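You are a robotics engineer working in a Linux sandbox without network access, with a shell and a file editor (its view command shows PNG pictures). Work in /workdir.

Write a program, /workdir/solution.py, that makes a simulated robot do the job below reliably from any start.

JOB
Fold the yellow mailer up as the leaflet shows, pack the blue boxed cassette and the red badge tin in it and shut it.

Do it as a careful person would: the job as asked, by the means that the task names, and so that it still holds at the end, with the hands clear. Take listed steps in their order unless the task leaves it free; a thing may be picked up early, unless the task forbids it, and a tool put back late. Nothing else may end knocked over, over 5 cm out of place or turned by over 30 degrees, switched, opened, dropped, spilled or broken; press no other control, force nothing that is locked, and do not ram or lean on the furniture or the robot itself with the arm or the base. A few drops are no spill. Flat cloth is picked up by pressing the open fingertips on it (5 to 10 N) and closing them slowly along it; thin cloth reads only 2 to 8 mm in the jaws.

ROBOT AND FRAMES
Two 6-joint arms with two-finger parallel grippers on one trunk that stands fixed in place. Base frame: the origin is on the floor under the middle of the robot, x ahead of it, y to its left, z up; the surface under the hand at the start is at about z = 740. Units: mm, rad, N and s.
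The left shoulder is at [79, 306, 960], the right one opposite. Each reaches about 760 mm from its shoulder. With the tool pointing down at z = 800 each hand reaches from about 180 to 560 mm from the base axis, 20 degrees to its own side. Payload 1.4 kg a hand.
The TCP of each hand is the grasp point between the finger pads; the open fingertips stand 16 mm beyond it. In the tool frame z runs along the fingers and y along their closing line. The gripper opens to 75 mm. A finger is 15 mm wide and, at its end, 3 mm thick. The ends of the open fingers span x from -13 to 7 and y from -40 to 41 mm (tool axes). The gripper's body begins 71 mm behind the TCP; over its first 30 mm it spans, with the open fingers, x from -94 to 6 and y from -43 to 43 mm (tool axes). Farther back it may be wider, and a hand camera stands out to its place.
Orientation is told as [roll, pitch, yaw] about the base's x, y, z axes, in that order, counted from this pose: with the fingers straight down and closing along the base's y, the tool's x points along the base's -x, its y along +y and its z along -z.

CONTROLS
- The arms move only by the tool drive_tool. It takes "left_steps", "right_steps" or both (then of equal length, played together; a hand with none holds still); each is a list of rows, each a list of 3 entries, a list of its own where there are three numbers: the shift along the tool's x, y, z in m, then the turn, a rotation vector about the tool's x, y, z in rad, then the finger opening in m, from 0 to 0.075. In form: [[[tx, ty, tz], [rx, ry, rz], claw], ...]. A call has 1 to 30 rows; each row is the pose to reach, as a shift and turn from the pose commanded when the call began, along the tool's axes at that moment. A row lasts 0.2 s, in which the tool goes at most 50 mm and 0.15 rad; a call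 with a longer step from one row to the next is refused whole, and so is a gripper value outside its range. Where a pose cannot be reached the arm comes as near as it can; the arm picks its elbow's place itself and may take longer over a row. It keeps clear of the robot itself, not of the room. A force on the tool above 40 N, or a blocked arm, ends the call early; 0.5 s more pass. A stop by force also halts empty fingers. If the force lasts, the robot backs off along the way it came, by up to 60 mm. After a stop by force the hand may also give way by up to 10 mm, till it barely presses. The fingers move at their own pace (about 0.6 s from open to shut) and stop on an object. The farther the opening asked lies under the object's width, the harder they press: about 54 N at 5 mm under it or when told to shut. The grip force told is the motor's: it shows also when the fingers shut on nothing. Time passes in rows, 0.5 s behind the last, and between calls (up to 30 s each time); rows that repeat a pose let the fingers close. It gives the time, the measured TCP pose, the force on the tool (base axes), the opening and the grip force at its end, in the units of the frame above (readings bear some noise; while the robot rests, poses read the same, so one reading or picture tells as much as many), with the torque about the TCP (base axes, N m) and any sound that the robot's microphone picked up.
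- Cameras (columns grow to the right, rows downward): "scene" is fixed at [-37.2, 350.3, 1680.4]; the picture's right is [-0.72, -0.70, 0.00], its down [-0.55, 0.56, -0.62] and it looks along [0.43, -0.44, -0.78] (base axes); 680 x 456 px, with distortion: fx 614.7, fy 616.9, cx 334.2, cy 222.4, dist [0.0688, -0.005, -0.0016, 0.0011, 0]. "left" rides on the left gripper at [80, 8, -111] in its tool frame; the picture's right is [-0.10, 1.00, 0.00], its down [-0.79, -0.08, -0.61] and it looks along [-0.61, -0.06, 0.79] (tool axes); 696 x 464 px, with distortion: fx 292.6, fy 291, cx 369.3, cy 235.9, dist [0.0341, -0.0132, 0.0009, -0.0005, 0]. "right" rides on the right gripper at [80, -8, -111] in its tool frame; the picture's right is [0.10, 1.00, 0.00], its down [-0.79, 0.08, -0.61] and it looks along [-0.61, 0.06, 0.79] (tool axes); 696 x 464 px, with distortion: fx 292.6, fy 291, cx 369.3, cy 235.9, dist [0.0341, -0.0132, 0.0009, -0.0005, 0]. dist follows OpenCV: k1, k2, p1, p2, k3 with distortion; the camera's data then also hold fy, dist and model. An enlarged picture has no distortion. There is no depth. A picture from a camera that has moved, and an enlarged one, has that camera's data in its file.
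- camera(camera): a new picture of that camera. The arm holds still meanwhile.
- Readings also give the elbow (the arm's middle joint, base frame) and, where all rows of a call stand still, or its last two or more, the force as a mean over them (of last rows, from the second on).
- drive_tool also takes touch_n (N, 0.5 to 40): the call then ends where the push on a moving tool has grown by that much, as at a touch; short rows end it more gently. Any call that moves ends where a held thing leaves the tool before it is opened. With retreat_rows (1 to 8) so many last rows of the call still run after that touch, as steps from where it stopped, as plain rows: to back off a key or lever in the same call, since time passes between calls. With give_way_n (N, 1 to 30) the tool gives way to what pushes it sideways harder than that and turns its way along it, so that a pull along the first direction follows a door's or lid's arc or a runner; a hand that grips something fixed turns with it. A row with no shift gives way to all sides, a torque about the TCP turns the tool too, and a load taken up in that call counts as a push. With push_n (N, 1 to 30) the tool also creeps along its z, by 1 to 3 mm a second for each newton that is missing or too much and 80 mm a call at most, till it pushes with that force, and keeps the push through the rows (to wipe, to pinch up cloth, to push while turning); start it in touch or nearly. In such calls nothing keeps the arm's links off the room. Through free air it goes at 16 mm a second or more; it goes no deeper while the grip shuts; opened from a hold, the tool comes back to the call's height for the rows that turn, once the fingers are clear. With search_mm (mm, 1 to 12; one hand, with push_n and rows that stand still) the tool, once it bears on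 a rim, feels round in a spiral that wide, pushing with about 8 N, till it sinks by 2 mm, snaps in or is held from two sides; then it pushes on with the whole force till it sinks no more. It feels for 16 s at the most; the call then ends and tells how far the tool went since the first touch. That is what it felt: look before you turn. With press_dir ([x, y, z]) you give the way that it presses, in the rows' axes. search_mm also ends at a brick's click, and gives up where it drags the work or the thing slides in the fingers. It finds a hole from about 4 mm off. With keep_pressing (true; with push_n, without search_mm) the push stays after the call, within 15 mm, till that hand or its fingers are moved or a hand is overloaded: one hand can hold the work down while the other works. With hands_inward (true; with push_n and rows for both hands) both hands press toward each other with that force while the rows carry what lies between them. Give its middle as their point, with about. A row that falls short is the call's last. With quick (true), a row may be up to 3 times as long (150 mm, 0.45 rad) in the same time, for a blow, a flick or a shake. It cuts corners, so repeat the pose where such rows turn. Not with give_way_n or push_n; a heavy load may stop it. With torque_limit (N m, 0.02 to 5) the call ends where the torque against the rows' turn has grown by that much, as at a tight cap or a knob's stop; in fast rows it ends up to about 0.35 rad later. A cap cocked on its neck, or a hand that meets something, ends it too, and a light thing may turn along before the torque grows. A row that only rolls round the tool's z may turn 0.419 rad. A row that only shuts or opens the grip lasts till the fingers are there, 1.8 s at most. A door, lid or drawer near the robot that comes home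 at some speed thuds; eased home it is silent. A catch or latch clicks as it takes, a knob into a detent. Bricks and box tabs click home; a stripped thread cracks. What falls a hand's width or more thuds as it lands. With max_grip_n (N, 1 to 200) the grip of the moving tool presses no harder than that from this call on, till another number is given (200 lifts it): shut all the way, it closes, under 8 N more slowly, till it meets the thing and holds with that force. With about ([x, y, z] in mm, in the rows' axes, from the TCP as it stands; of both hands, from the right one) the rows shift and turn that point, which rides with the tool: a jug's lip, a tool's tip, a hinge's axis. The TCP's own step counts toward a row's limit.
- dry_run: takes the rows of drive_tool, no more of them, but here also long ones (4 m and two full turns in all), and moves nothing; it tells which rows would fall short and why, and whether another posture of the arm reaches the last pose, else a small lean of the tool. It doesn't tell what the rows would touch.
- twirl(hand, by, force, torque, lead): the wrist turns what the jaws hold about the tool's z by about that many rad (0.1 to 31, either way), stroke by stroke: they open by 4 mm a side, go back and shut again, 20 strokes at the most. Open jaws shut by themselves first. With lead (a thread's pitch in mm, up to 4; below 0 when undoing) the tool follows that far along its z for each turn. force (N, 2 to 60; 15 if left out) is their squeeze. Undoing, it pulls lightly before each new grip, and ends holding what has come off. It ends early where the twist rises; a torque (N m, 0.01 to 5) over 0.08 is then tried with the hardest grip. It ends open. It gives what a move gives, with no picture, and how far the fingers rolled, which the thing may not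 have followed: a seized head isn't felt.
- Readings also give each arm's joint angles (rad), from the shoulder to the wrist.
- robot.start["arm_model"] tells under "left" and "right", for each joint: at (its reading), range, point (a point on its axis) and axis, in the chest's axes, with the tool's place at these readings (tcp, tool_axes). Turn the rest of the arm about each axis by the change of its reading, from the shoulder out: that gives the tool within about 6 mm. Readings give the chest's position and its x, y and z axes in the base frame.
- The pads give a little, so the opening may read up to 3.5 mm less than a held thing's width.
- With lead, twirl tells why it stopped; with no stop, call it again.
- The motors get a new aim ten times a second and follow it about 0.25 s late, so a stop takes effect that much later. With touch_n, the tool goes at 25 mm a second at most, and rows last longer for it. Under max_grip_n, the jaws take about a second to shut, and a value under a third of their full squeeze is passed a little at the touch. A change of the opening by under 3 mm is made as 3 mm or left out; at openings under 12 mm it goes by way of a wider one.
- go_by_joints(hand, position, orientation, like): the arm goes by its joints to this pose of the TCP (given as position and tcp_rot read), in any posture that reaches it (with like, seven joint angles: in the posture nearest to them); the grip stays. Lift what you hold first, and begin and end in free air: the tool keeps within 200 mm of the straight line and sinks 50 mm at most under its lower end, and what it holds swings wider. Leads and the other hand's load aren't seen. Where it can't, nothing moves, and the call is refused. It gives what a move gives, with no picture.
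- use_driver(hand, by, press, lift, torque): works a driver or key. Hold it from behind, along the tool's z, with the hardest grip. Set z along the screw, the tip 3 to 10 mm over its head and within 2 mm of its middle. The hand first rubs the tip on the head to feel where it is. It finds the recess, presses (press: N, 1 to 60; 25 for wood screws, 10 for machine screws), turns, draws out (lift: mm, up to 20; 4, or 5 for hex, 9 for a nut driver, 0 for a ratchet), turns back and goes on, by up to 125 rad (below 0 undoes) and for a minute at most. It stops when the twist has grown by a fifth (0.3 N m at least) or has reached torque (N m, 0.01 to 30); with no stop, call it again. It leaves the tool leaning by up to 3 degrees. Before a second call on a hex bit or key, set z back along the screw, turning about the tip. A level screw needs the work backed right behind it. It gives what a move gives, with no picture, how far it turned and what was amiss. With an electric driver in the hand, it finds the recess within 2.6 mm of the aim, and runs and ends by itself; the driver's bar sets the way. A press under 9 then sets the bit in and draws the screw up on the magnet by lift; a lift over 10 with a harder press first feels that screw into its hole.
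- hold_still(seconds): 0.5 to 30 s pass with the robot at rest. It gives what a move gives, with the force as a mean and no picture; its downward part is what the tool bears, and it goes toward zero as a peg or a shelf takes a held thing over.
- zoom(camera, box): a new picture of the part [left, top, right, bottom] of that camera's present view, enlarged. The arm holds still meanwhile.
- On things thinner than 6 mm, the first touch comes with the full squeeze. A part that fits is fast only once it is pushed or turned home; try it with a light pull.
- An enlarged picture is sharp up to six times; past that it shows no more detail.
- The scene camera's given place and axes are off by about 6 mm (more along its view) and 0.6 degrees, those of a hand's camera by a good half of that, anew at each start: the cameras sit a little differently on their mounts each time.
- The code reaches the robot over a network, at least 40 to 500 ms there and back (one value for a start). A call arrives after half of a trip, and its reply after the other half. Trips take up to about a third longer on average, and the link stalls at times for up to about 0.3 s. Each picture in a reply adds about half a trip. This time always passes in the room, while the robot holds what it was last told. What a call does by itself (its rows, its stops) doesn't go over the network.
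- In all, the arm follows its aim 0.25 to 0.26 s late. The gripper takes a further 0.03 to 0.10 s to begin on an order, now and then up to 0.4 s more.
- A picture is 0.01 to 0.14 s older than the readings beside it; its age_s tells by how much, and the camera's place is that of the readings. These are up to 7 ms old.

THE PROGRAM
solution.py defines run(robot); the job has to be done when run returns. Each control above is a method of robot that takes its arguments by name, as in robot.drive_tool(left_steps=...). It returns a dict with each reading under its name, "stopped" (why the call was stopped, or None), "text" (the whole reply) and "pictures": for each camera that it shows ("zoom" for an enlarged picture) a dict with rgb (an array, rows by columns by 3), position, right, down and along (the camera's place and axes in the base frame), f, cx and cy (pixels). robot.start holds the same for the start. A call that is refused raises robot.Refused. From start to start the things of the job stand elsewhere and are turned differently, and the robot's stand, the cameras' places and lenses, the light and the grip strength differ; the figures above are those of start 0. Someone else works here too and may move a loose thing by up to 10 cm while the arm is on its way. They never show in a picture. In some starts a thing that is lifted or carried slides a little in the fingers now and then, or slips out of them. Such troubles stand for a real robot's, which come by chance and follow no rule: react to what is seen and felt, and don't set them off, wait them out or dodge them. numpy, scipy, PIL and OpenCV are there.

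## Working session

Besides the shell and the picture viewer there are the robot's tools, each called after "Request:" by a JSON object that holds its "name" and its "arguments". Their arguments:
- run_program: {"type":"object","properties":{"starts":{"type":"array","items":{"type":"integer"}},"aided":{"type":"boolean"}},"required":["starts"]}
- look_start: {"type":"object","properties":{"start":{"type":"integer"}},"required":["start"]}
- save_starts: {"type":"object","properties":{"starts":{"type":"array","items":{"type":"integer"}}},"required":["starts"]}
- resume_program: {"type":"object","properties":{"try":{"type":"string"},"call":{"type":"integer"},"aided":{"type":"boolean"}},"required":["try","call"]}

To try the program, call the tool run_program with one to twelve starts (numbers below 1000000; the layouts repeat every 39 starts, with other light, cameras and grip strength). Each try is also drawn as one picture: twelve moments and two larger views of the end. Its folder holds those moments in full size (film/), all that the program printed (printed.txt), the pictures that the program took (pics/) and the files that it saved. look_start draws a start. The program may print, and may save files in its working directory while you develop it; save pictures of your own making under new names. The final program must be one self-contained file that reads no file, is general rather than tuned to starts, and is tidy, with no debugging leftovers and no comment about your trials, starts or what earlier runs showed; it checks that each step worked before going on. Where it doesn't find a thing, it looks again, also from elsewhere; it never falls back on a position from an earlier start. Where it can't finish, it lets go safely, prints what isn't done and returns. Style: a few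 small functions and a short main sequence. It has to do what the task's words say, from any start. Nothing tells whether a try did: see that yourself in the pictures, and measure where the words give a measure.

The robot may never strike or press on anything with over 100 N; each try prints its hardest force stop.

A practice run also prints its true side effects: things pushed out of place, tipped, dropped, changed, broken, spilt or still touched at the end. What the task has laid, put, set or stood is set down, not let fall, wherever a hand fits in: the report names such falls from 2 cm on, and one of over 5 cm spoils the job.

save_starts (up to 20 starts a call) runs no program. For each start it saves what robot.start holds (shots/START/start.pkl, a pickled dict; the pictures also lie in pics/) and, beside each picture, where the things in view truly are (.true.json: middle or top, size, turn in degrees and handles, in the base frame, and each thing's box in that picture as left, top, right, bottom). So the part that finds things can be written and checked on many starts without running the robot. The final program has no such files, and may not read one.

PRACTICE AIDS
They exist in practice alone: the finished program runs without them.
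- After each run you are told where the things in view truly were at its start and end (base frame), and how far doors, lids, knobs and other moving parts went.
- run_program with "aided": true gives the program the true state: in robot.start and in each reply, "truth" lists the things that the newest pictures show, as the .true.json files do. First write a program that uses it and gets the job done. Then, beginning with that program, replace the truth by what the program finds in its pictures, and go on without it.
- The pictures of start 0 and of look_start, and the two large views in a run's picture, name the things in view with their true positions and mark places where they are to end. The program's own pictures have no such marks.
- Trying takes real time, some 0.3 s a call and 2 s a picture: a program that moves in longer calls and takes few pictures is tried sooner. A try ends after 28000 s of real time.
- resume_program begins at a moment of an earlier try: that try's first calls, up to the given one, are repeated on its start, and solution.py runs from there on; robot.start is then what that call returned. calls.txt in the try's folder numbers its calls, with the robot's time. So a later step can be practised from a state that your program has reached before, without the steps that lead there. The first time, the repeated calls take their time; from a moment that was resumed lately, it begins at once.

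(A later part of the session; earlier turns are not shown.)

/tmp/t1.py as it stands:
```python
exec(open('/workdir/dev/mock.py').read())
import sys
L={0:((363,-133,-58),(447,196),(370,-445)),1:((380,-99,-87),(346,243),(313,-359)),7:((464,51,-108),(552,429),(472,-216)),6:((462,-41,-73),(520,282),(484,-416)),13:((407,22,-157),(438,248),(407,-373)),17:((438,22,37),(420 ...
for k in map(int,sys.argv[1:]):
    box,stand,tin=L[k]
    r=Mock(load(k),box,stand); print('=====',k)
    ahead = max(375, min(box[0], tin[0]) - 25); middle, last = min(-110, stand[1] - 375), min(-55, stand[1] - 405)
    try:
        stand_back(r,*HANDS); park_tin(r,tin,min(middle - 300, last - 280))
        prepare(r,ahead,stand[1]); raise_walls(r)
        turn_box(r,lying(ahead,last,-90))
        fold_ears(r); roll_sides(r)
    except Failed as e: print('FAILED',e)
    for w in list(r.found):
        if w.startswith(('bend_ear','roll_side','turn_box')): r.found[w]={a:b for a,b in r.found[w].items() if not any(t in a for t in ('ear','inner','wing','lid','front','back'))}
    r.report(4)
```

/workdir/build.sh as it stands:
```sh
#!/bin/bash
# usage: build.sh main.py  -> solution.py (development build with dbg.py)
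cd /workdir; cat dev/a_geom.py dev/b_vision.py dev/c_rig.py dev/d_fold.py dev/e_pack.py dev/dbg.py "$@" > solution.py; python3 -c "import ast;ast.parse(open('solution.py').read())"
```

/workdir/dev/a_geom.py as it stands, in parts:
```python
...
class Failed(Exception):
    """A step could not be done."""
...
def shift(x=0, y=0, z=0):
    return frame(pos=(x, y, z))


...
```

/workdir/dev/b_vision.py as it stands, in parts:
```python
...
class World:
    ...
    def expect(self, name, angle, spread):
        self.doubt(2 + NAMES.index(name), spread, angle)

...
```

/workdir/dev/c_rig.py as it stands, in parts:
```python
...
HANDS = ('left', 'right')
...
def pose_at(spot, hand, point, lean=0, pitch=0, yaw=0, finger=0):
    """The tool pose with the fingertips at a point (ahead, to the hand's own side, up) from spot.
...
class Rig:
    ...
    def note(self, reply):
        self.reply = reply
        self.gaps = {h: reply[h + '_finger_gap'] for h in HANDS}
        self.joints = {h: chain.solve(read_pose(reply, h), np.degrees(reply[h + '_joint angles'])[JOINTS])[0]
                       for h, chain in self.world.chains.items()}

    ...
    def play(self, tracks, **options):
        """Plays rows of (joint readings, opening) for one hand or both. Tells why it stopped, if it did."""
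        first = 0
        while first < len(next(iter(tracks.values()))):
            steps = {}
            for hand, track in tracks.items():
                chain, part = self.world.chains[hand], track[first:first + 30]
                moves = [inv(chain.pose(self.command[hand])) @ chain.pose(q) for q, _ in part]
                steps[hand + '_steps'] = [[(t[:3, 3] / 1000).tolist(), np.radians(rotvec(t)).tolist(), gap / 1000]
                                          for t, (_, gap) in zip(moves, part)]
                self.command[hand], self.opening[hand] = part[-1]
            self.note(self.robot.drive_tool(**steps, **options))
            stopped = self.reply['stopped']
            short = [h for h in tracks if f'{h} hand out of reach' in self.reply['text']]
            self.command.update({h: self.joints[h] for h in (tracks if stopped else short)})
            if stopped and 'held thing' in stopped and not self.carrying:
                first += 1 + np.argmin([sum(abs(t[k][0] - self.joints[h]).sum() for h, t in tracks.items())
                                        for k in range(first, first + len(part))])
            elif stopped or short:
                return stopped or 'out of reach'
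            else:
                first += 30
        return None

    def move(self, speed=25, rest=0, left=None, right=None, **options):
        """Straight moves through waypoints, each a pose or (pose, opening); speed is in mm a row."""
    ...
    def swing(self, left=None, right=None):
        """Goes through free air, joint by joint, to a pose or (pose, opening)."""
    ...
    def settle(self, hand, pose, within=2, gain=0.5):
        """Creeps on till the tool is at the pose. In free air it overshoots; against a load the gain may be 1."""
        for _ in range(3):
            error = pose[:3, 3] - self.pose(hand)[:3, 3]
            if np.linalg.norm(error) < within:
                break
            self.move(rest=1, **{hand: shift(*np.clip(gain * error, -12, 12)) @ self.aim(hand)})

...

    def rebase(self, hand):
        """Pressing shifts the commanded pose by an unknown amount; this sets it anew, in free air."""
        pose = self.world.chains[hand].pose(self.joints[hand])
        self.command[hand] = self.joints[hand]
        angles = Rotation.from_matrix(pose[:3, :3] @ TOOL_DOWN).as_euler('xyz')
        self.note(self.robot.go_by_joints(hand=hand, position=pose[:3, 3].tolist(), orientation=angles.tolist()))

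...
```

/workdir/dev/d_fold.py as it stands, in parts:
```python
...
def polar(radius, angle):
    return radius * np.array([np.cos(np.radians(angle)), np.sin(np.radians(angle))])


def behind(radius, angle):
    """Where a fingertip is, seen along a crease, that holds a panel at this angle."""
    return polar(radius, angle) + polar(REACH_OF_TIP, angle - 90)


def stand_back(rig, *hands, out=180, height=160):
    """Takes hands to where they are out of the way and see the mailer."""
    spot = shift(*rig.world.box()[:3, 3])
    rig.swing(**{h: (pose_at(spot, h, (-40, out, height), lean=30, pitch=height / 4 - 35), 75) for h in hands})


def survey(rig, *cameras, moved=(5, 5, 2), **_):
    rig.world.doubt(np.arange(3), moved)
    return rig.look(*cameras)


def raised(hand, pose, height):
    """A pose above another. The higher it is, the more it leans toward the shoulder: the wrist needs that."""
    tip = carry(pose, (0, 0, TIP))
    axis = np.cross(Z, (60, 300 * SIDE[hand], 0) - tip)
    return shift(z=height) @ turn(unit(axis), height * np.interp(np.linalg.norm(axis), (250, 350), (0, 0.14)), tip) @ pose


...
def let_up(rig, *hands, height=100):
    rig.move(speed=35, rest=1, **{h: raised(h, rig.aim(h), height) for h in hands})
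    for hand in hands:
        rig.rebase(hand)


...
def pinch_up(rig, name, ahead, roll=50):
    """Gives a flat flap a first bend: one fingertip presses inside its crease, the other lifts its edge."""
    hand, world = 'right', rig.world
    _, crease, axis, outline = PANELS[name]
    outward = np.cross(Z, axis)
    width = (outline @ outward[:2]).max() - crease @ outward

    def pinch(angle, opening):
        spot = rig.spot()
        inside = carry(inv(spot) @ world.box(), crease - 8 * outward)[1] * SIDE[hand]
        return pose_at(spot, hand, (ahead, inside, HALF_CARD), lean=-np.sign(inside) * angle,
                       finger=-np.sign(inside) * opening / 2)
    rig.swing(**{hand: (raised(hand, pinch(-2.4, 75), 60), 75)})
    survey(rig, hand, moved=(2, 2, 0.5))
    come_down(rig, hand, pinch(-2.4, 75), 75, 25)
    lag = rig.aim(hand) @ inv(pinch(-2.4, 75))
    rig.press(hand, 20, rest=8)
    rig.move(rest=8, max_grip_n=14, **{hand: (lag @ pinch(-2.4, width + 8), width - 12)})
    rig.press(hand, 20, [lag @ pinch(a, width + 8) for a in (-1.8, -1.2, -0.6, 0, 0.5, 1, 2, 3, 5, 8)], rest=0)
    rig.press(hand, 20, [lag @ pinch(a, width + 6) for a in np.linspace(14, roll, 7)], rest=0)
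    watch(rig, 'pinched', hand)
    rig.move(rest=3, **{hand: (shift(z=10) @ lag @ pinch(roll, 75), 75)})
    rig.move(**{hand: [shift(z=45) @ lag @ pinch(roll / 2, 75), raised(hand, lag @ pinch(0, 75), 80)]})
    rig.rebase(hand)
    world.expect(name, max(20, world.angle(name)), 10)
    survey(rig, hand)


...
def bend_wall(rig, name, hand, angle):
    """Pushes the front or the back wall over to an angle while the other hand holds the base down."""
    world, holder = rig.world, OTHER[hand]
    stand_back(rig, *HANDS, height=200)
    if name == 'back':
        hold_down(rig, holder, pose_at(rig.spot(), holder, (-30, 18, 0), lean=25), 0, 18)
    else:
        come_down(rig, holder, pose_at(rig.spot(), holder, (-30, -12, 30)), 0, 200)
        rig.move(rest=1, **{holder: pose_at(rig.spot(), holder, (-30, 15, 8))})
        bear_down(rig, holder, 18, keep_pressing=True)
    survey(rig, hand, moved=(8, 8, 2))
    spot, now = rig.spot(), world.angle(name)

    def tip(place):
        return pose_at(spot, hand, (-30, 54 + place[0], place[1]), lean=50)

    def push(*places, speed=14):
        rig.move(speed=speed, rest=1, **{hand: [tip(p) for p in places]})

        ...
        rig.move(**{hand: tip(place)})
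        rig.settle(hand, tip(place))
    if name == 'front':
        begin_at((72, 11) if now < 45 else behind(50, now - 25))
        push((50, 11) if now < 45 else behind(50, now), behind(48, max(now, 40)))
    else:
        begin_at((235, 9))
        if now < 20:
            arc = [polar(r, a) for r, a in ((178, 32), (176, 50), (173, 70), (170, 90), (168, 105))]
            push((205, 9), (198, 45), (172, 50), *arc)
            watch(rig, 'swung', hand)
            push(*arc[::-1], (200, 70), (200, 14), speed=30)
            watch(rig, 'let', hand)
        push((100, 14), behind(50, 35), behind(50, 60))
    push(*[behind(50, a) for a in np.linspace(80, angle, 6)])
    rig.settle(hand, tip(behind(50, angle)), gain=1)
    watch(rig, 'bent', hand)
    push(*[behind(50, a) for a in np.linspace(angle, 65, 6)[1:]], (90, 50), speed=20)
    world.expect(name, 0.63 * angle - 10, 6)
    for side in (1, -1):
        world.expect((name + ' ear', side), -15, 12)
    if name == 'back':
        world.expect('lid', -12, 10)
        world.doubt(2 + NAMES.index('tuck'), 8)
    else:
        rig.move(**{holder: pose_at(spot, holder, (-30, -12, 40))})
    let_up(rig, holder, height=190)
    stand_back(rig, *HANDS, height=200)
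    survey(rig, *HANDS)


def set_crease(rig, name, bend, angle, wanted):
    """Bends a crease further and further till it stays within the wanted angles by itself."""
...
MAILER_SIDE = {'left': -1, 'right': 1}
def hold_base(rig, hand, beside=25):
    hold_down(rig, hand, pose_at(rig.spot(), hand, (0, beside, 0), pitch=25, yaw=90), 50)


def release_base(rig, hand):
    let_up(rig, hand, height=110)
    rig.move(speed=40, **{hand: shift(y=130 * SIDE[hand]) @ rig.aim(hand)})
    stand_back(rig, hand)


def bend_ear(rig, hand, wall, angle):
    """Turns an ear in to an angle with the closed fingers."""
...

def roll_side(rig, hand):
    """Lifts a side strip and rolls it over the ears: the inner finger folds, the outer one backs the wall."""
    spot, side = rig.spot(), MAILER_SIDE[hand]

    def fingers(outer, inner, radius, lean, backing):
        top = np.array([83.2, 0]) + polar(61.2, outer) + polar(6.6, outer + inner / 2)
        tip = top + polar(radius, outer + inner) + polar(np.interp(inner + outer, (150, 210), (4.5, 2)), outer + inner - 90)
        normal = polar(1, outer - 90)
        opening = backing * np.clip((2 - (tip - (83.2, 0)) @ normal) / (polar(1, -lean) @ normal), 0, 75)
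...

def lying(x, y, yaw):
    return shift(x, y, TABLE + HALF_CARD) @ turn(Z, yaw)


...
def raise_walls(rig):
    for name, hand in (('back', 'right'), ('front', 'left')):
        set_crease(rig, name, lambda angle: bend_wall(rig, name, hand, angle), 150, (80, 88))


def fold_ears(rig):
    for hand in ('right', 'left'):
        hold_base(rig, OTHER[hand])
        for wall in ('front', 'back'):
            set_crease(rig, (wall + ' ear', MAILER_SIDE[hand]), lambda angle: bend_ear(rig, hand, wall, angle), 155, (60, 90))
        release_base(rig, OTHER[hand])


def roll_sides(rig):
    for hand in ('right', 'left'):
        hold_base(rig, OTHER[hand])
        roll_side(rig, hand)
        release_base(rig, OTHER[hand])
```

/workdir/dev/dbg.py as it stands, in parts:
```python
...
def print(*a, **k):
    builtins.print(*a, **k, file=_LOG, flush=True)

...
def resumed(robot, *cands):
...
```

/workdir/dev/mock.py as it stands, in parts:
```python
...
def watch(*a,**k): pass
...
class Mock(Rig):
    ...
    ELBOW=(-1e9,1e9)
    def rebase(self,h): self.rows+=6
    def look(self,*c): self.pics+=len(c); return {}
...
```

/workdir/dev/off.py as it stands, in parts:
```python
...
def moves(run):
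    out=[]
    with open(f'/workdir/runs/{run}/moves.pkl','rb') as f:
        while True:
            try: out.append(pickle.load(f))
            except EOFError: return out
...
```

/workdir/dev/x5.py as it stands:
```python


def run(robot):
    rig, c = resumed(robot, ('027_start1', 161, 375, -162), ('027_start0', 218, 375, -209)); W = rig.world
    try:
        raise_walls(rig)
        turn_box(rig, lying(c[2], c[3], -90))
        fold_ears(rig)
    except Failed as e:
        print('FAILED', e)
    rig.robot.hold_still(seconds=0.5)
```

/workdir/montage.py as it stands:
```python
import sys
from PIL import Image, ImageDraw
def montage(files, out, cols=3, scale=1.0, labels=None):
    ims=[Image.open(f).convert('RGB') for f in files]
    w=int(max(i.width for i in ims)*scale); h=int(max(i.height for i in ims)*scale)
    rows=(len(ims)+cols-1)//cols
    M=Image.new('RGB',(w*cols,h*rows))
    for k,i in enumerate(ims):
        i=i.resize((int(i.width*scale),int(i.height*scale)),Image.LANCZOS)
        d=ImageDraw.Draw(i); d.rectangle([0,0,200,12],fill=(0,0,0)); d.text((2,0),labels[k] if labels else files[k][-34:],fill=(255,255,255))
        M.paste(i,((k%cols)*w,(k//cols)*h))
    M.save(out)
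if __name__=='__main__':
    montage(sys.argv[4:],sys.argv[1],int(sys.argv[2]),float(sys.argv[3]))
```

Request:
{"name": "resume_program", "arguments": {"try": "027_start1", "call": 161, "aided": true}}

```text
start 1: the program ran to its end; ended at 561 s after 179 calls; force stops 5, the hardest at 55 N; side effects: tape stand was pushed out of place; picture: runs/030_start1/film.png
truly, at the start (base frame, mm): yellow mailer middle [380.0, -99.0, 741.0], turned -87.0 degrees; blue boxed cassette middle [346.0, 243.0, 783.0], turned -89.0 degrees; yellow mailer inside top [384.0, -98.0, 743.0], turned -87.0 degrees; red badge tin middle [313.0, -359.0, 749.0], turned 164.0 degrees; yellow mailer left front ear middle [290.0, 0.0, 741.0], turned to -0.0 degrees (shut 90.0, open 0.0); yellow mailer left wall top middle [371.0, 49.0, 741.0], turned to 0.0 degrees (shut 90.0, open 0.0); yellow mailer left inner wall middle [369.0, 82.0, 741.0], turned to 0.0 degrees (shut 90.0, open 0.0); yellow mailer left outer wall middle [373.0, 15.0, 741.0], turned to -0.0 degrees (shut 90.0, open 0.0); yellow mailer right front ear middle [303.0, -207.0, 741.0], turned to -0.0 degrees (shut 90.0, open 0.0); yellow mailer right outer wall middle [387.0, -213.0, 741.0], turned to -0.0 degrees (shut 90.0, open 0.0); yellow mailer right wall top middle [389.0, -246.0, 741.0], turned to 0.0 degrees (shut 90.0, open 0.0); yellow mailer front wall middle [296.0, -104.0, 741.0], turned to 0.0 degrees (shut 90.0, open 0.0); yellow mailer right inner wall middle [391.0, -280.0, 741.0], turned to 0.0 degrees (shut 90.0, open 0.0); yellow mailer left back ear middle [456.0, 10.0, 741.0], turned to 0.0 degrees (shut 90.0, open 0.0); yellow mailer right back ear middle [469.0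, -197.0, 741.0], turned to 0.0 degrees (shut 90.0, open 0.0); cassette stand middle [346.0, 243.0, 750.0], turned -89.0 degrees
truly, at the end (base frame, mm): yellow mailer middle [379.0, -174.0, 741.0], turned -91.0 degrees; blue boxed cassette middle [351.0, 302.0, 783.0], turned -76.0 degrees; yellow mailer inside top [383.0, -174.0, 743.0], turned -91.0 degrees; red badge tin middle [313.0, -442.0, 749.0], turned 163.0 degrees; yellow mailer left inner wall middle [383.0, 5.0, 754.0], turned to 23.5 degrees (shut 90.0, open 0.0); yellow mailer right inner wall middle [375.0, -353.0, 753.0], turned to 23.0 degrees (shut 90.0, open 0.0); yellow mailer left front ear middle [339.0, -83.0, 776.0], turned to 64.8 degrees (shut 90.0, open 0.0); yellow mailer right front ear middle [336.0, -260.0, 776.0], turned to 72.5 degrees (shut 90.0, open 0.0); yellow mailer left wall top middle [383.0, -26.0, 742.0], turned to -0.5 degrees (shut 90.0, open 0.0); yellow mailer right wall top middle [376.0, -322.0, 742.0], turned to 0.0 degrees (shut 90.0, open 0.0); yellow mailer right lid wing middle [489.0, -271.0, 837.0], turned to 1.2 degrees (shut 90.0, open 0.0); yellow mailer right back ear middle [420.0, -258.0, 777.0], turned to 83.3 degrees (shut 90.0, open 0.0); yellow mailer left back ear middle [424.0, -92.0, 777.0], turned to 82.9 degrees (shut 90.0, open 0.0); yellow mailer left outer wall middle [382.0, -60.0, 742.0], turned to 0.3 degrees (shut 90.0, open 0.0); yellow mailer right outer wall middle [377.0, -288.0, 742.0], turned to 0.0 degrees (shut 90.0, open 0.0); yellow mailer left lid wing middle [493.0, -82.0, 837.0], turned to 0.1 degrees (shut 90.0, open 0.0)
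truly, parts that move: yellow mailer left front ear turns from 90 (shut) to 0 (open) degrees: -0 at the start, -19.2 to 140 on the way, 64.8 at the end; yellow mailer left wall top turns from 90 (shut) to 0 (open) degrees: 0 at the start, -0.5 to 0 on the way, -0.5 at the end; yellow mailer left inner wall turns from 90 (shut) to 0 (open) degrees: 0 at the start, 0 to 23.6 on the way, 23.5 at the end; yellow mailer left outer wall turns from 90 (shut) to 0 (open) degrees: -0 at the start, -0 to 0.7 on the way, 0.3 at the end; yellow mailer right front ear turns from 90 (shut) to 0 (open) degrees: -0 at the start, -19.2 to 152 on the way, 72.5 at the end; yellow mailer right outer wall turns from 90 (shut) to 0 (open) degrees: -0 at the start, -0 to 0.5 on the way, 0 at the end; yellow mailer right wall top turns from 90 (shut) to 0 (open) degrees: 0 at the start, -0.5 to 0 on the way, 0 at the end; yellow mailer front wall turns from 90 (shut) to 0 (open) degrees: 0 at the start, 0 to 143.5 on the way, 72.7 at the end
```

```bash
cd /workdir; r=$(ls runs | tail -1); ls -l --time-style=full-iso runs/$r/start.pkl runs/$r/log.txt | awk '{print $7,$9}'; cat runs/$r/log.txt | cut -c1-270
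```

```text
00:09:59.440443351 runs/030_start1/log.txt
00:02:47.294773085 runs/030_start1/start.pkl
resumed ('027_start1', 161, 375, -162) 0.7657710685597818
[169] fit1 r found [166 181] box [380.3 -85.3 178.8] err [-8.7  4.7  0.8] tilt 0 front 24/25 tuck 29/29
[176] swung r tips [-29. -11. 164. -29. -11. 164.] aim-pose [-1.  0. -1.] F [-2. -0.  3.] gap 0.0 front=25 back=99 lid=9 tuck=30 [([389.0, -91.0, 741.0], 178.0, 0)]
[178] let r tips [ -26. -252.   18.  -26. -252.   18.] aim-pose [-4. -2. -4.] F [-4.  4.  3.] gap 0.0 front=25 back=47 tuck=29 [([389.0, -91.0, 741.0], 178.0, 0)]
[184] bent r tips [-28. -13.  27. -28. -13.  27.] aim-pose [-7.  8.  1.] F [  4. -17.   8.] gap 0.0 front=25 back=148 lid=-44 tuck=12 back earR=-30 back earL=-30 [([389.0, -91.0, 741.0], 178.0, 0)]
[190] fit2 lr found [307 417] box [385.5 -85.  178.6] err [-2.5  6.   0.6] tilt 0 front 25/25 back 78/78 lid -21/-20 tuck 23/22 back earR -15/-12 back earL -12/-12
[195] fit3 r found [ 67 113] box [381.5 -87.1 179.2] err [-7.5  5.9  1.2] tilt 0 front 25/25 back 78/78 lid -21/-20 tuck 23/22 back earL -12/-12 innerL 24/24
[203] bent r tips [-30. -10.  24. -30. -10.  24.] aim-pose [-0.  6. -7.] F [ -1. -20.  15.] gap 0.0 front=25 back=154 lid=-49 tuck=15 back earR=-51 back earL=-51 [([388.0, -94.0, 741.0], 178.0, 0)]
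[209] fit4 lr found [320 419] box [384.5 -87.4 178.8] err [-3.5  6.6  0.8] tilt 0 front 25/25 back 83/83 lid -23/-23 tuck 24/22 back earR -15/-27! back earL -27/-27
[217] fit6 l found [133 191] box [387.1 -32.1 180.9] err [-8.9  6.9  0.9] tilt 0 front 25/24 back 83/112! lid -23/-15! tuck 24/25 back earR -27/-27 back earL -27/-27
[224] bent l tips [-31.  14.  28. -31.  14.  28.] aim-pose [ 6. -3.  1.] F [-8.  8.  4.] gap 0.0 front=36 back=145 lid=-14 tuck=25 back earL=-27 innerL=24 [([396.0, -56.0, 766.0], 178.0, 26)]
[231] fit8 lr found 0 box [387.1 -32.1 180.9] err [  12.1 -104.1  -15.1] tilt 0 OVERRIDE front 84/25! back 112/84! lid -15/-18 tuck 24/25 front earR -15/-0! back earR -27/-27 front earL -15/-0! back earL -27/-27
[238] fit9 l found [120 175] box [363.2  79.6 196.4] err [-11.8   7.6   0.4] tilt 0 front 26/25 back 84/84 lid -15/-18 tuck 23/25 back earR -27/-27 back earL -27/-27
   [240] drive_tool: stopped in row 3 (left hand): the force on the tool passed its limit at 52 N (the readings are from after the stop); the commanded pose is now the measured one | 
   [243] drive_tool: stopped in row 2 (left hand): the force on the tool passed its limit at 48 N (the readings are from after the stop); the commanded pose is now the measured one | 
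   [244] drive_tool: stopped in row 6 (left hand): the force on the tool passed its limit at 55 N (the readings are from after the stop); the commanded pose is now the measured one | 
   [245] drive_tool: stopped in row 10 (left hand): the force on the tool passed its limit at 42 N (the readings are from after the stop); the commanded pose is now the measured one | 
   [248] drive_tool: stopped in row 2 (left hand): the force on the tool passed its limit at 42 N (the readings are from after the stop); the commanded pose is now the measured one | 
[249] bent l tips [-23.   6.  65. -23.   6.  65.] aim-pose [0. 0. 0.] F [-5.  5. 15.] gap 0.0 front=24 back=78 lid=-20 back earR=-27 back earL=-27 [([395.0, -13.0, 741.0], -166.0, 0)]
[256] fit11 lr found 0 box [363.2  79.6 196.4] err [-31.8  92.6   3.4] tilt 0 OVERRIDE front 84/24! back 84/77! lid -15/-20! tuck 23/25 front earR -15/-0! back earR -27/-27 front earL -15/-0! back earL -27/-27
[263] fit12 l found [145 178] box [386.2  -6.6 194.3] err [-8.8  6.4  1.3] tilt 0 front 25/24 back 77/77 lid -21/-20 back earR -28/-27 back earL -27/-27
[274] bent l tips [-32.  12.  30. -32.  12.  30.] aim-pose [ 11.   0. -10.] F [-9.  8.  8.] gap 0.0 front=144 back=77 lid=-20 front earR=-19 back earR=-27 front earL=-19 back earL=-27 [([395.0, -13.0, 741.0], -167.0, 0)]
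[281] fit13 lr found [373 466] box [393.6 -26.3 189.6] err [-3.4  4.7  0.6] tilt 0 front 80/81 back 76/76 lid -21/-22 tuck 23/25 front earR -15/-6! back earR -24/-23 front earL -8/-6 back earL -27/-22!
[291] fit14 lr found [532 637] box [ 371.4 -169.   -90.5] err [-7.6  5.   0.5] tilt 0 front earR -6/-6 back earR -21/-20 innerR 23/23 front earL -7/-6 back earL -22/-22 innerL 24/24
[301] bent r tips [-35. -47.  20. -35. -47.  20.] aim-pose [-0.  2.  3.] F [ 4. -3. -3.] gap 0.0 front=74 back=75 lid=-22 front earR=152 back earR=-20 innerR=23 front earL=-6 back earL=-22 [([379.0, -174.0, 741.0], -91.0, 0)]
[304] fit15 r found [177 240] box [ 372.  -167.5  -90.2] err [-7.   6.5  0.8] tilt 0 front 78/74 back 75/75 lid -21/-22 front earR 82/84 back earR -21/-20 front earL -7/-6 back earL -22/-22 innerL 24/24
[309] bent r tips [ 37. -47.  21.  37. -47.  21.] aim-pose [ 3. -1. -1.] F [-4.  0.  4.] gap 0.0 front=74 back=75 lid=-22 front earR=84 back earR=156 front earL=-6 back earL=-22 [([379.0, -174.0, 741.0], -91.0, 0)]
[312] fit16 r found [145 245] box [ 376.  -167.6  -90.6] err [-3.   6.4  0.4] tilt 0 front 78/73! back 75/75 lid -21/-22 front earR 82/72! back earR 82/83 front earL -7/-6 back earL -22/-22 innerL 24/24
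[324] bent l tips [-36.  49.  20. -36.  49.  20.] aim-pose [ 0. -2.  0.] F [1. 1. 0.] gap 0.0 front=76 back=75 lid=-22 front earR=72 back earR=83 front earL=140 back earL=-22 innerL=24 [([379.0, -174.0, 741.0], -91.0, 0)]
[327] fit18 l found 0 box [ 376.  -167.6  -90.6] err [-3.   6.4  0.4] tilt 0 front 73/76 back 75/75 lid -21/-22 front earR 72/72 back earR 82/83 innerR 23/23 front earL 83/73! back earL -22/-22
[332] bent l tips [35. 48. 19. 35. 48. 19.] aim-pose [ 2.  1. -1.] F [-5.  4.  3.] gap 0.0 front=76 back=69 lid=-22 front earR=72 back earR=83 front earL=73 back earL=152 [([379.0, -174.0, 741.0], -91.0, 0)]
[335] fit20 l found 0 box [ 376.  -167.6  -90.6] err [-3.   6.4  0.4] tilt 0 front 73/73 back 75/69! lid -21/-22 front earR 72/72 back earR 82/83 innerR 23/23 front earL 73/65! back earL 83/83
```

```bash
cd /workdir; cat > /tmp/p.py <<'EOF'
s = open('dev/d_fold.py').read()
s = s.replace("    stand_back(rig, *HANDS, height=200)\n    if name == 'back':", "    stand_back(rig, *HANDS, height=160 if name == 'back' else 240)\n    if name == 'back':")
s = s.replace("(-30, -12, 30)), 0, 200)", "(-30, -12, 30)), 0, 210)")
s = s.replace("    let_up(rig, holder, height=190)\n    stand_back(rig, *HANDS, height=200)", "    let_up(rig, holder, height=100 if name == 'back' else 200)\n    stand_back(rig, *HANDS, height=240)")
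s = s.replace("    watch(rig, 'bent', hand)\n    push(*[behind(50, a) for a in np.linspace(angle, 65, 6)[1:]]", "    rig.wait(20)\n    watch(rig, 'bent', hand)\n    push(*[behind(50, a) for a in np.linspace(angle, 65, 6)[1:]]")
s = s.replace("world.expect(name, 0.63 * angle - 10, 6)", "world.expect(name, 0.67 * angle - 12, 6)")
s = s.replace("angle), 150, (80, 88))", "angle), 152, (80, 90))")
s = s.replace("            watch(rig, 'swung', hand)\n", "").replace("            watch(rig, 'let', hand)\n", "").replace("    watch(rig, 'pinched', hand)\n", "")
s = s.replace("arc = [polar(r, a) for r, a in ((178, 32), (176, 50), (173, 70), (170, 90), (168, 105))]", "arc = [polar(r, a) for r, a in ((178, 32), (176, 50), (173, 70), (170, 95))]")
open('dev/d_fold.py', 'w').write(s)
s = open('dev/c_rig.py').read()
s = s.replace("""            elif stopped or short:
                return stopped or 'out of reach'
""", """            elif stopped and 'touch_n' not in options:
                raise Failed(stopped)
            elif stopped or short:
                return stopped or 'out of reach'
""")
s = s.replace("    def rebase(self, hand):", """    def wait(self, seconds):
        self.note(self.robot.hold_still(seconds=seconds))

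    def rebase(self, hand):""")
open('dev/c_rig.py', 'w').write(s)
s = open('dev/mock.py').read()
s = s.replace("    def rebase(self,h)", "    def wait(self,t): self.rows+=5*t\n    def rebase(self,h)")
open('dev/mock.py', 'w').write(s)
EOF
python3 /tmp/p.py
sed -i 's/        fold_ears(rig)/        fold_ears(rig)\n        roll_sides(rig)/' dev/x5.py
./build.sh dev/x_common.py dev/x5.py;  python3 /tmp/t1.py 1 2>&1 | grep -v '^turn ' | cut -c1-200
```

```text
===== 1
turn_box:157 r:stalk/tuck=9 r:wrist/tuck=28
turn_box:158 r:wrist/tuck=28
turn_box:159 r:body/tuck=20 r:wrist/tuck=28 r:finger/tuck=12
time 461.1 pics 25
```

Request:
{"name": "resume_program", "arguments": {"try": "027_start1", "call": 161, "aided": true}}

```text
start 1: the program ran to its end; ended at 573 s after 152 calls; force stops 0; side effects: none; picture: runs/031_start1/film.png
truly, at the start (base frame, mm): yellow mailer middle [380.0, -99.0, 741.0], turned -87.0 degrees; blue boxed cassette middle [346.0, 243.0, 783.0], turned -89.0 degrees; yellow mailer inside top [384.0, -98.0, 743.0], turned -87.0 degrees; red badge tin middle [313.0, -359.0, 749.0], turned 164.0 degrees; yellow mailer left front ear middle [290.0, 0.0, 741.0], turned to -0.0 degrees (shut 90.0, open 0.0); yellow mailer left wall top middle [371.0, 49.0, 741.0], turned to 0.0 degrees (shut 90.0, open 0.0); yellow mailer left inner wall middle [369.0, 82.0, 741.0], turned to 0.0 degrees (shut 90.0, open 0.0); yellow mailer left outer wall middle [373.0, 15.0, 741.0], turned to -0.0 degrees (shut 90.0, open 0.0); yellow mailer right front ear middle [303.0, -207.0, 741.0], turned to -0.0 degrees (shut 90.0, open 0.0); yellow mailer right outer wall middle [387.0, -213.0, 741.0], turned to -0.0 degrees (shut 90.0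, open 0.0); yellow mailer right wall top middle [389.0, -246.0, 741.0], turned to 0.0 degrees (shut 90.0, open 0.0); yellow mailer front wall middle [296.0, -104.0, 741.0], turned to 0.0 degrees (shut 90.0, open 0.0); yellow mailer right inner wall middle [391.0, -280.0, 741.0], turned to 0.0 degrees (shut 90.0, open 0.0); yellow mailer left back ear middle [456.0, 10.0, 741.0], turned to 0.0 degrees (shut 90.0, open 0.0); yellow mailer right back ear middle [469.0, -197.0, 741.0], turned to 0.0 degrees (shut 90.0, open 0.0); cassette stand middle [346.0, 243.0, 750.0], turned -89.0 degrees
truly, at the end (base frame, mm): yellow mailer middle [389.0, -176.0, 741.0], turned -89.0 degrees; blue boxed cassette middle [346.0, 243.0, 783.0], turned -89.0 degrees; yellow mailer inside top [393.0, -176.0, 743.0], turned -89.0 degrees; red badge tin middle [313.0, -442.0, 749.0], turned 163.0 degrees; yellow mailer left inner wall middle [387.0, -71.0, 816.0], turned to 66.4 degrees (shut 90.0, open 0.0); yellow mailer left wall top middle [387.0, -51.0, 791.0], turned to 17.5 degrees (shut 90.0, open 0.0); yellow mailer right inner wall middle [390.0, -312.0, 785.0], turned to 40.7 degrees (shut 90.0, open 0.0); yellow mailer left front ear middle [348.0, -90.0, 775.0], turned to 74.4 degrees (shut 90.0, open 0.0); yellow mailer left outer wall middle [387.0, -72.0, 765.0], turned to 49.5 degrees (shut 90.0, open 0.0); yellow mailer right wall top middle [390.0, -321.0, 754.0], turned to 60.0 degrees (shut 90.0, open 0.0); yellow mailer right front ear middle [351.0, -258.0, 776.0], turned to 85.0 degrees (shut 90.0, open 0.0); yellow mailer left lid wing middle [493.0, -80.0, 840.0], turned to 0.1 degrees (shut 90.0, open 0.0); yellow mailer left back ear middle [427.0, -94.0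, 776.0], turned to 86.2 degrees (shut 90.0, open 0.0); yellow mailer right lid wing middle [495.0, -269.0, 840.0], turned to 1.2 degrees (shut 90.0, open 0.0); yellow mailer right outer wall middle [390.0, -289.0, 746.0], turned to 8.3 degrees (shut 90.0, open 0.0); yellow mailer right back ear middle [429.0, -257.0, 776.0], turned to 85.3 degrees (shut 90.0, open 0.0)
truly, parts that move: yellow mailer left front ear turns from 90 (shut) to 0 (open) degrees: -0 at the start, -27.9 to 140.8 on the way, 74.4 at the end; yellow mailer left wall top turns from 90 (shut) to 0 (open) degrees: 0 at the start, -0.5 to 36.4 on the way, 17.5 at the end; yellow mailer left inner wall turns from 90 (shut) to 0 (open) degrees: 0 at the start, 0 to 121.5 on the way, 66.4 at the end; yellow mailer left outer wall turns from 90 (shut) to 0 (open) degrees: -0 at the start, -0 to 94.4 on the way, 49.5 at the end; yellow mailer right front ear turns from 90 (shut) to 0 (open) degrees: -0 at the start, -27.9 to 156.1 on the way, 85 at the end; yellow mailer right outer wall turns from 90 (shut) to 0 (open) degrees: -0 at the start, -0 to 37.7 on the way, 8.3 at the end; yellow mailer right wall top turns from 90 (shut) to 0 (open) degrees: 0 at the start, -0.5 to 116.4 on the way, 60 at the end; yellow mailer front wall turns from 90 (shut) to 0 (open) degrees: 0 at the start, 0 to 146.8 on the way, 75.4 at the end
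```

```bash
cd /workdir; r=$(ls runs | tail -1); cat runs/$r/log.txt | sed -e 's/ tilt 0//' | cut -c1-290
```

```text
resumed ('027_start1', 161, 375, -162) 0.7657710685597818
[168] fit1 r found [146 163] box [380.  -84.2 178.6] err [-9.   3.8  0.6] front 24/25 tuck 29/29
[180] bent r tips [-33. -12.  25. -33. -12.  25.] aim-pose [15. 10.  3.] F [ -5. -14.   9.] gap 0.0 front=25 back=151 lid=-48 tuck=12 back earR=-46 back earL=-46 [([389.0, -89.0, 741.0], 178.0, 0)]
[186] fit2 lr found [283 376] box [385.5 -82.6 178.7] err [-3.5  6.4  0.7] front 24/25 back 86/87 lid -25/-25 tuck 23/22 back earR -15/-24! back earL -24/-24
[193] fit3 l found [ 93 118] box [384.3 -82.5 178.9] err [-4.7  6.5  0.9] front 24/25 back 86/87 lid -25/-25 tuck 23/22 back earL -24/-24 innerL 24/24
[203] bent l tips [-32.  11.  27. -32.  11.  27.] aim-pose [17. -9.  0.] F [-3. 10.  8.] gap 0.0 front=147 back=86 lid=-25 front earR=-28 back earR=-24 front earL=-28 back earL=-24 [([389.0, -90.0, 741.0], 178.0, 0)]
[210] fit4 lr found [282 365] box [382.5 -87.7 178.4] err [-6.5  1.3  0.4] front 86/88 back 86/86 lid -24/-25 tuck 23/22 front earR -15/-13 front earL -13/-13 back earL -24/-24 innerL 24/24
[220] fit5 lr found [479 701] box [ 377.1 -169.6  -91.3] err [-6.9  5.4  0.7] front earR -13/-13 back earR -27/-24 innerR 23/23 front earL -13/-13 back earL -24/-24 innerL 24/24
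[229] bent r tips [-36. -47.  20. -36. -47.  20.] aim-pose [-1.  3.  3.] F [ 6. -3. -3.] gap 0.0 front=79 back=79 lid=-26 front earR=156 back earR=-24 innerR=23 front earL=-13 back earL=-24 [([387.0, -174.0, 741.0], -91.0, 0)]
[232] fit6 r found [135 256] box [ 378.8 -166.3  -90.2] err [-8.2  7.7  0.8] front 83/79! back 85/79! lid -24/-26 front earR 83/85 back earR -27/-24 front earL -13/-13 back earL -24/-24 innerL 24/24
[238] bent r tips [ 36. -47.  20.  36. -47.  20.] aim-pose [ 2. -1.  0.] F [ 2. -1.  1.] gap 0.0 front=79 back=76 lid=-26 front earR=85 back earR=153 front earL=-13 back earL=-24 [([387.0, -174.0, 741.0], -92.0, 0)]
[241] fit7 r found [164 245] box [ 383.4 -165.8  -90.4] err [-3.6  8.2  1.6] front 78/77 back 75/76 lid -24/-26 front earR 83/71! back earR 85/85 front earL -13/-13 back earL -24/-24 innerL 24/24
[252] bent l tips [-36.  49.  20. -36.  49.  20.] aim-pose [-0. -1.  0.] F [ 4. -1.  1.] gap 0.0 front=80 back=76 lid=-26 front earR=71 back earR=85 front earL=141 back earL=-24 innerL=24 [([387.0, -174.0, 741.0], -91.0, 0)]
[255] fit8 l found [158 221] box [ 382.6 -171.5  -90.3] err [-4.4  2.5  0.7] front 78/80 back 75/76 lid -24/-26 front earR 71/71 back earR 85/85 innerR 23/23 front earL 75/73 back earL -24/-24
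[260] bent l tips [36. 48. 19. 36. 48. 19.] aim-pose [ 2.  1. -1.] F [-6.  5.  3.] gap 0.0 front=80 back=73 lid=-25 front earR=71 back earR=85 front earL=73 back earL=158 [([387.0, -174.0, 741.0], -91.0, 0)]
[263] fit9 l found [150 223] box [ 387.4 -173.7  -89.9] err [0.4 0.3 1.1] front 78/80 back 74/73 lid -24/-25 front earR 71/71 back earR 85/85 innerR 23/23 front earL 75/57! back earL 87/86
[276] lifted r tips [  -7. -117.   87.   -7. -117.   87.] aim-pose [2. 4. 4.] F [ 4. -5. -2.] gap 0.0 front=80 back=73 front earR=71 back earR=85 outerR=35 topR=13 innerR=62 front earL=57 back earL=86 [([387.0, -174.0, 741.0], -91.0, 0)]
[278] up r tips [   4. -111.   44.    4.  -58.   56.] aim-pose [-9. 24.  1.] F [ -1. -12.   9.] gap 54.7 front=77 back=72 front earR=130 back earR=124 outerR=37 topR=116 innerR=15 front earL=57 back earL=86 [([390.0, -171.0, 741.0], -91.0, 0)]
[280] over r tips [ -3. -83.  20.  -3. -65.  21.] aim-pose [-2. -3. -2.] F [-3.  0.  0.] gap 18.6 front=77 back=72 lid=-25 front earR=95 back earR=95 outerR=9 topR=98 innerR=74 front earL=57 back earL=86 [([390.0, -171.0, 741.0], -91.0, 0)]
[282] squeezed r tips [ -3. -75.  20.  -3. -73.  20.] aim-pose [-2. -6. -2.] F [-1.  1.  6.] gap 1.9 front=77 back=73 lid=-26 front earR=88 back earR=88 topR=92 innerR=79 front earL=57 back earL=86 [([390.0, -171.0, 741.0], -91.0, 0)]
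[286] fit11 r found 0 box [ 387.4 -173.7  -89.9] err [-3.6  4.3  1.1] front 89/76! back 89/73! lid -24/-25 front earR 90/85! back earR 90/85! outerR 90/8! innerR 90/41! front earL 57/57 back earL 87/86
[298] lifted l tips [ -8. 117.  86.  -8. 117.  86.] aim-pose [ 3. -3.  4.] F [ 6. -2. -3.] gap 0.0 front=75 back=73 front earR=85 back earR=85 outerR=8 topR=60 innerR=41 front earL=76 back earL=86 outerL=54 topL=9 innerL=45 [([390.0, -177.0, 741.0], -91.0, 0)]
[300] up l tips [ 0. 33. 67.  0. 82. 47.] aim-pose [-5.  3. -5.] F [-4.  7.  4.] gap 53.1 front=75 back=73 front earR=85 back earR=85 outerR=8 topR=60 innerR=41 front earL=107 back earL=104 outerL=94 topL=15 innerL=81 [([390.0, -177.0, 741.0], -91.0, 0)]
[302] over l tips [ 0. 52. 29.  0. 85. 27.] aim-pose [-5.  9. -9.] F [-1.  2. 10.] gap 33.6 front=75 back=73 front earR=85 back earR=85 outerR=8 topR=60 innerR=41 front earL=90 back earL=90 outerL=90 topL=26 innerL=121 [([390.0, -177.0, 741.0], -91.0, 0)]
[304] squeezed l tips [ 2. 57. 28.  2. 87. 27.] aim-pose [ -7.   8. -10.] F [ 2. -4. 11.] gap 30.1 front=75 back=73 front earR=85 back earR=85 outerR=8 topR=60 innerR=41 front earL=89 back earL=89 outerL=90 topL=35 innerL=116 [([390.0, -177.0, 741.0], -91.0, 0)]
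   [305] drive_tool: None | left hand out of reach, approached as far as the arm can: row 1 (row 1: the arm can't take that pose from this posture; short by 0.0 mm and 0.052 rad)
[308] fit13 l found 0 box [ 387.4 -173.7  -89.9] err [-1.6  2.3 -0.9] front 89/75! back 89/74! lid -24/-25 front earR 85/85 back earR 85/85 outerR 8/8 topR 90/60! innerR 41/41 front earL 90/74! back earL 90/86 topL 90/18! innerL 90/66!
```

```bash
cd /workdir; ls runs/031_start1/pics | tail -22 | tr '\n' ' '; cd runs/031_start1/pics; python3 /workdir/montage.py /tmp/m.png 3 0.75 $(ls *.png | tail -10 | sed -n '1p;2p;6p;7p;8p;9p')
```

```text
308_left.json 308_left.png 322_right.json 322_right.png 324_right.json 324_right.png 326_right.json 326_right.png 328_right.json 328_right.png 332_right.json 332_right.png 345_left.json 345_left.png 347_left.json 347_left.png 349_left.json 349_left.png 351_left.json 351_left.png 356_left.json 356_left.png 
```

View /tmp/m.png

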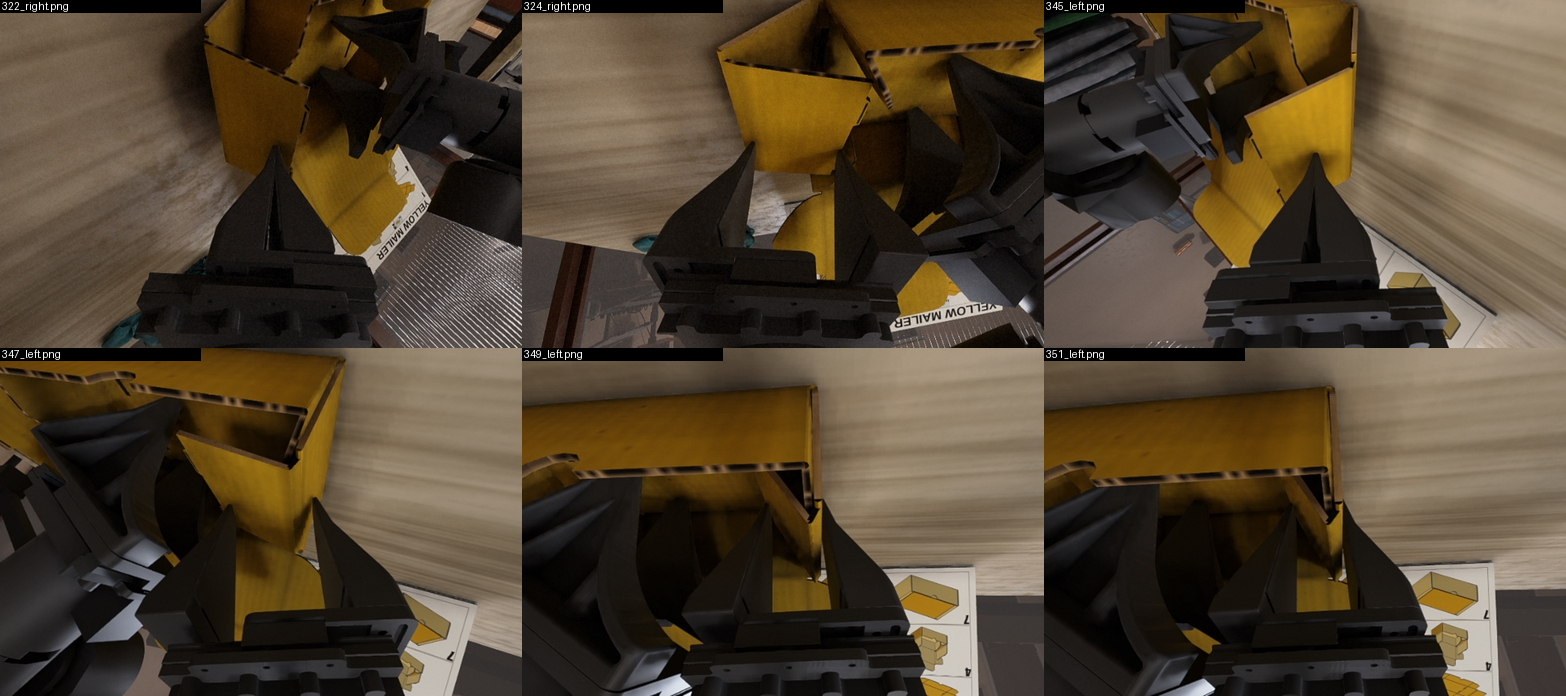

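```bash
cd /workdir; cat > /tmp/p.py <<'EOF'
s = open('dev/d_fold.py').read()
a = s.index('def roll_side(rig, hand):'); b = s.index('def lying(')
s = s[:a] + '''def tuck_edge(back, lid, tuck):
    """Where the tuck flap's edge is, seen along the creases from the middle of the base."""
    return (54, 0) + polar(60.8, back) + polar(104.7, back + lid) + polar(55.5, back + lid + tuck)


def right_walls(rig):
    """Nudges the front and the back wall upright, the latter by the tuck flap, so that the ears lie low."""
    world, spot = rig.world, rig.spot()

    def front(ahead, height=46):
        return pose_at(spot, 'right', (ahead, 55, height), pitch=25, yaw=90)

    def back(ahead, height):
        return pose_at(spot, 'right', (ahead, 40, height), lean=20, pitch=22)
    rig.swing(right=(front(-100, 110), 0))
    rig.move(speed=12, rest=2, right=[front(-100), front(-52)])
    watch(rig, 'front', 'right')
    rig.move(right=[front(-90), front(-90, 110)])
    lid, tuck = world.angle('lid'), world.angle('tuck')
    edges = [tuck_edge(*a) for a in np.linspace((world.angle('back'), lid, tuck), (92, lid + 14, tuck + 5), 4)]
    rig.swing(right=shift(y=-150) @ back(*edges[0] + (40, 30)))
    rig.move(right=[back(*edges[0] + (40, 30)), back(*edges[0] + (40, -25))])
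    rig.move(speed=14, rest=2, right=[back(*e + (15, -25)) for e in edges])
    watch(rig, 'back', 'right', 'scene')
    rig.move(right=[back(*edges[1] + (25, -25)), back(*edges[1] + (25, 30)), shift(y=-150) @ back(*edges[1] + (25, 30))])
    for name, angle in (('front', 87), ('back', 87), ('lid', lid + 10)):
        world.expect(name, angle, 4)
    stand_back(rig, 'right')
    survey(rig, 'right', moved=(3, 3, 2))


# The inner fingertip's distance from the middle and its height; the hand's lean, pitch and opening.
ROLL = [(222, 9, 45, 8, 0), (196, 9, 45, 8, 0), (191, 29, 45, 8, 0), (170, 50, 45, 12, 0), (149, 66, 45, 20, 0),
        (128, 80, 45, 25, 50), (91, 89, 45, 25, 52), (56, 85, 45, 25, 45), (43, 70, 32, 25, 47),
        (44, 50, 22, 25, 42), (53, 35, 13, 25, 30), (65, 27, 4, 25, 17), (73, 25, 0, 25, 10)]


def roll_side(rig, hand):
    """Lifts a side strip and rolls it over the ears: the inner finger folds, the outer one backs the wall."""
    spot, side = rig.spot(), MAILER_SIDE[hand]
    route = [(pose_at(spot, hand, (-5, out, height), lean=lean, pitch=pitch, finger=-opening / 2), opening)
             for out, height, lean, pitch, opening in ROLL]
    rig.swing(**{hand: (raised(hand, route[0][0], 80), 0)})
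    rig.move(**{hand: route[0]})
    rig.settle(hand, route[0][0])
    rig.move(speed=10, **{hand: route[1:5]})
    watch(rig, 'lifted', hand)
    rig.move(speed=8, rest=1, **{hand: route[5:8]})
    watch(rig, 'up', hand)
    rig.move(speed=6, rest=1, max_grip_n=20, **{hand: route[8:10]})
    watch(rig, 'over', hand)
    rig.move(speed=6, rest=1, **{hand: route[10:]})
    watch(rig, 'down', hand)
    pose = route[-1][0]
    rig.move(rest=6, max_grip_n=45, **{hand: (pose, 0)})
    watch(rig, 'squeezed', hand)
    rig.move(rest=3, **{hand: (pose, 30)})
    rig.move(**{hand: shift(-30, 0, 70) @ pose})
    for name in ('outer', 'top', 'inner', 'front ear', 'back ear'):
        rig.world.expect((name, side), 90, 3)
    stand_back(rig, hand)
    survey(rig, hand, moved=(3, 3, 2))


''' + s[b:]
a = s.index('def fold_ears(rig):')
s = s[:a] + '''def fold_ears(rig, hand):
    for wall in ('front', 'back'):
        set_crease(rig, (wall + ' ear', MAILER_SIDE[hand]), lambda angle: bend_ear(rig, hand, wall, angle), 155, (55, 90))


def fold_sides(rig):
    hold_base(rig, 'right')
    fold_ears(rig, 'left')
    release_base(rig, 'right')
    hold_base(rig, 'left')
    fold_ears(rig, 'right')
    right_walls(rig)
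    roll_side(rig, 'right')
    release_base(rig, 'left')
    hold_base(rig, 'right')
    roll_side(rig, 'left')
    release_base(rig, 'right')
'''
open('dev/d_fold.py', 'w').write(s)
s = open('/tmp/t1.py').read().replace('fold_ears(r); roll_sides(r)', 'fold_sides(r)')
open('/tmp/t1.py', 'w').write(s)
EOF
python3 /tmp/p.py
cat > dev/x5.py <<'EOF'


def run(robot):
    rig, c = resumed(robot, ('031_start1', 272)); W = rig.world
    try:
        right_walls(rig)
        roll_side(rig, 'right')
        release_base(rig, 'left')
        hold_base(rig, 'right')
        roll_side(rig, 'left')
        release_base(rig, 'right')
    except Failed as e:
        print('FAILED', e)
    rig.robot.hold_still(seconds=0.5)
EOF
./build.sh dev/x_common.py dev/x5.py;  python3 /tmp/t1.py 1 0 6 2>&1 | grep -v '^turn' | cut -c1-200; sed -n 262,278p runs/031_start1/calls.txt | tr '\n' ';'; python3 - <<'EOF'
exec(open('/workdir/dev/off.py').read())
for m in moves('031_start1'):
    if 263<m['n']<277: print(m['n'], m['moved'], m['opts'])
EOF
```

```text
===== 1
right_walls:318<fold_sides:399 r:body/hand=4 r:finger/hand=7
right_walls:320<fold_sides:399 r:body/hand=4
right_walls:325<fold_sides:399 r:finger/tuck=5
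right_walls:327<fold_sides:399 r:finger/tuck=5
time 468.90000000000003 pics 26
===== 0
begin_at:221<bend_wall:228 r:J5=-5
begin_at:222<bend_wall:228 r:J5=-7
come_down:38<hold_down:50 r:finger/tuck=4 r:body/tuck=6
release_base:276<fold_sides:396 r:J7=-5
right_walls:318<fold_sides:399 r:body/hand=4 r:finger/hand=7
right_walls:320<fold_sides:399 r:body/hand=4
right_walls:325<fold_sides:399 r:finger/tuck=5
right_walls:327<fold_sides:399 r:finger/tuck=5
roll_side:346<fold_sides:403 l:body/cassette=-8
release_base:276<fold_sides:404 r:J7=-5
time 484.5 pics 27
===== 6
stand_back:21 r:J5=-6
come_down:39<pinch_up:178 r:J5=-5
pinch_up:180<lift_flap:193 r:J5=-5
right_walls:318<fold_sides:399 r:body/hand=4 r:finger/hand=7
right_walls:320<fold_sides:399 r:body/hand=4
right_walls:325<fold_sides:399 r:finger/tuck=5
right_walls:327<fold_sides:399 r:finger/tuck=5
roll_side:346<fold_sides:403 l:body/cassette=-9
time 468.90000000000003 pics 27
262 480.0 s drive_tool;263 480.2 s camera;264 482.3 s drive_tool;265 483.2 s go_by_joints;266 484.9 s drive_tool;267 488.3 s drive_tool;268 491.7 s drive_tool;269 493.5 s drive_tool;270 494.6 s drive_tool;271 497.0 s drive_tool;272 498.9 s drive_tool;273 500.4 s drive_tool;274 501.6 s drive_tool;275 506.0 s drive_tool;276 506.3 s camera;277 510.1 s drive_tool;278 510.4 s camera;264 ['right'] {}
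266 ['right'] {}
267 ['right'] {'max_grip_n': 200}
268 ['left'] {'max_grip_n': 200}
269 ['left'] {}
270 ['left'] {}
271 ['left'] {'push_n': 22, 'press_dir': [0.4225886502551331, 2.433926312649289e-05, 0.9063215941834031], 'keep_pressing': True}
272 ['right'] {'max_grip_n': 200}
273 ['right'] {}
274 ['right'] {}
275 ['right'] {}
```

```bash
cd /workdir; sed -i "s/(ahead, 55, height), pitch=25, yaw=90)/(ahead, 62, height), pitch=32, yaw=90)/" dev/d_fold.py; sed -i "s/'031_start1', 272/'031_start1', 271/" dev/x5.py; ./build.sh dev/x_common.py dev/x5.py;  python3 /tmp/t1.py 1 2>&1 | grep -v '^turn' | cut -c1-200
```

```text
===== 1
right_walls:325<fold_sides:399 r:finger/tuck=5
right_walls:327<fold_sides:399 r:finger/tuck=5
time 468.90000000000003 pics 26
```

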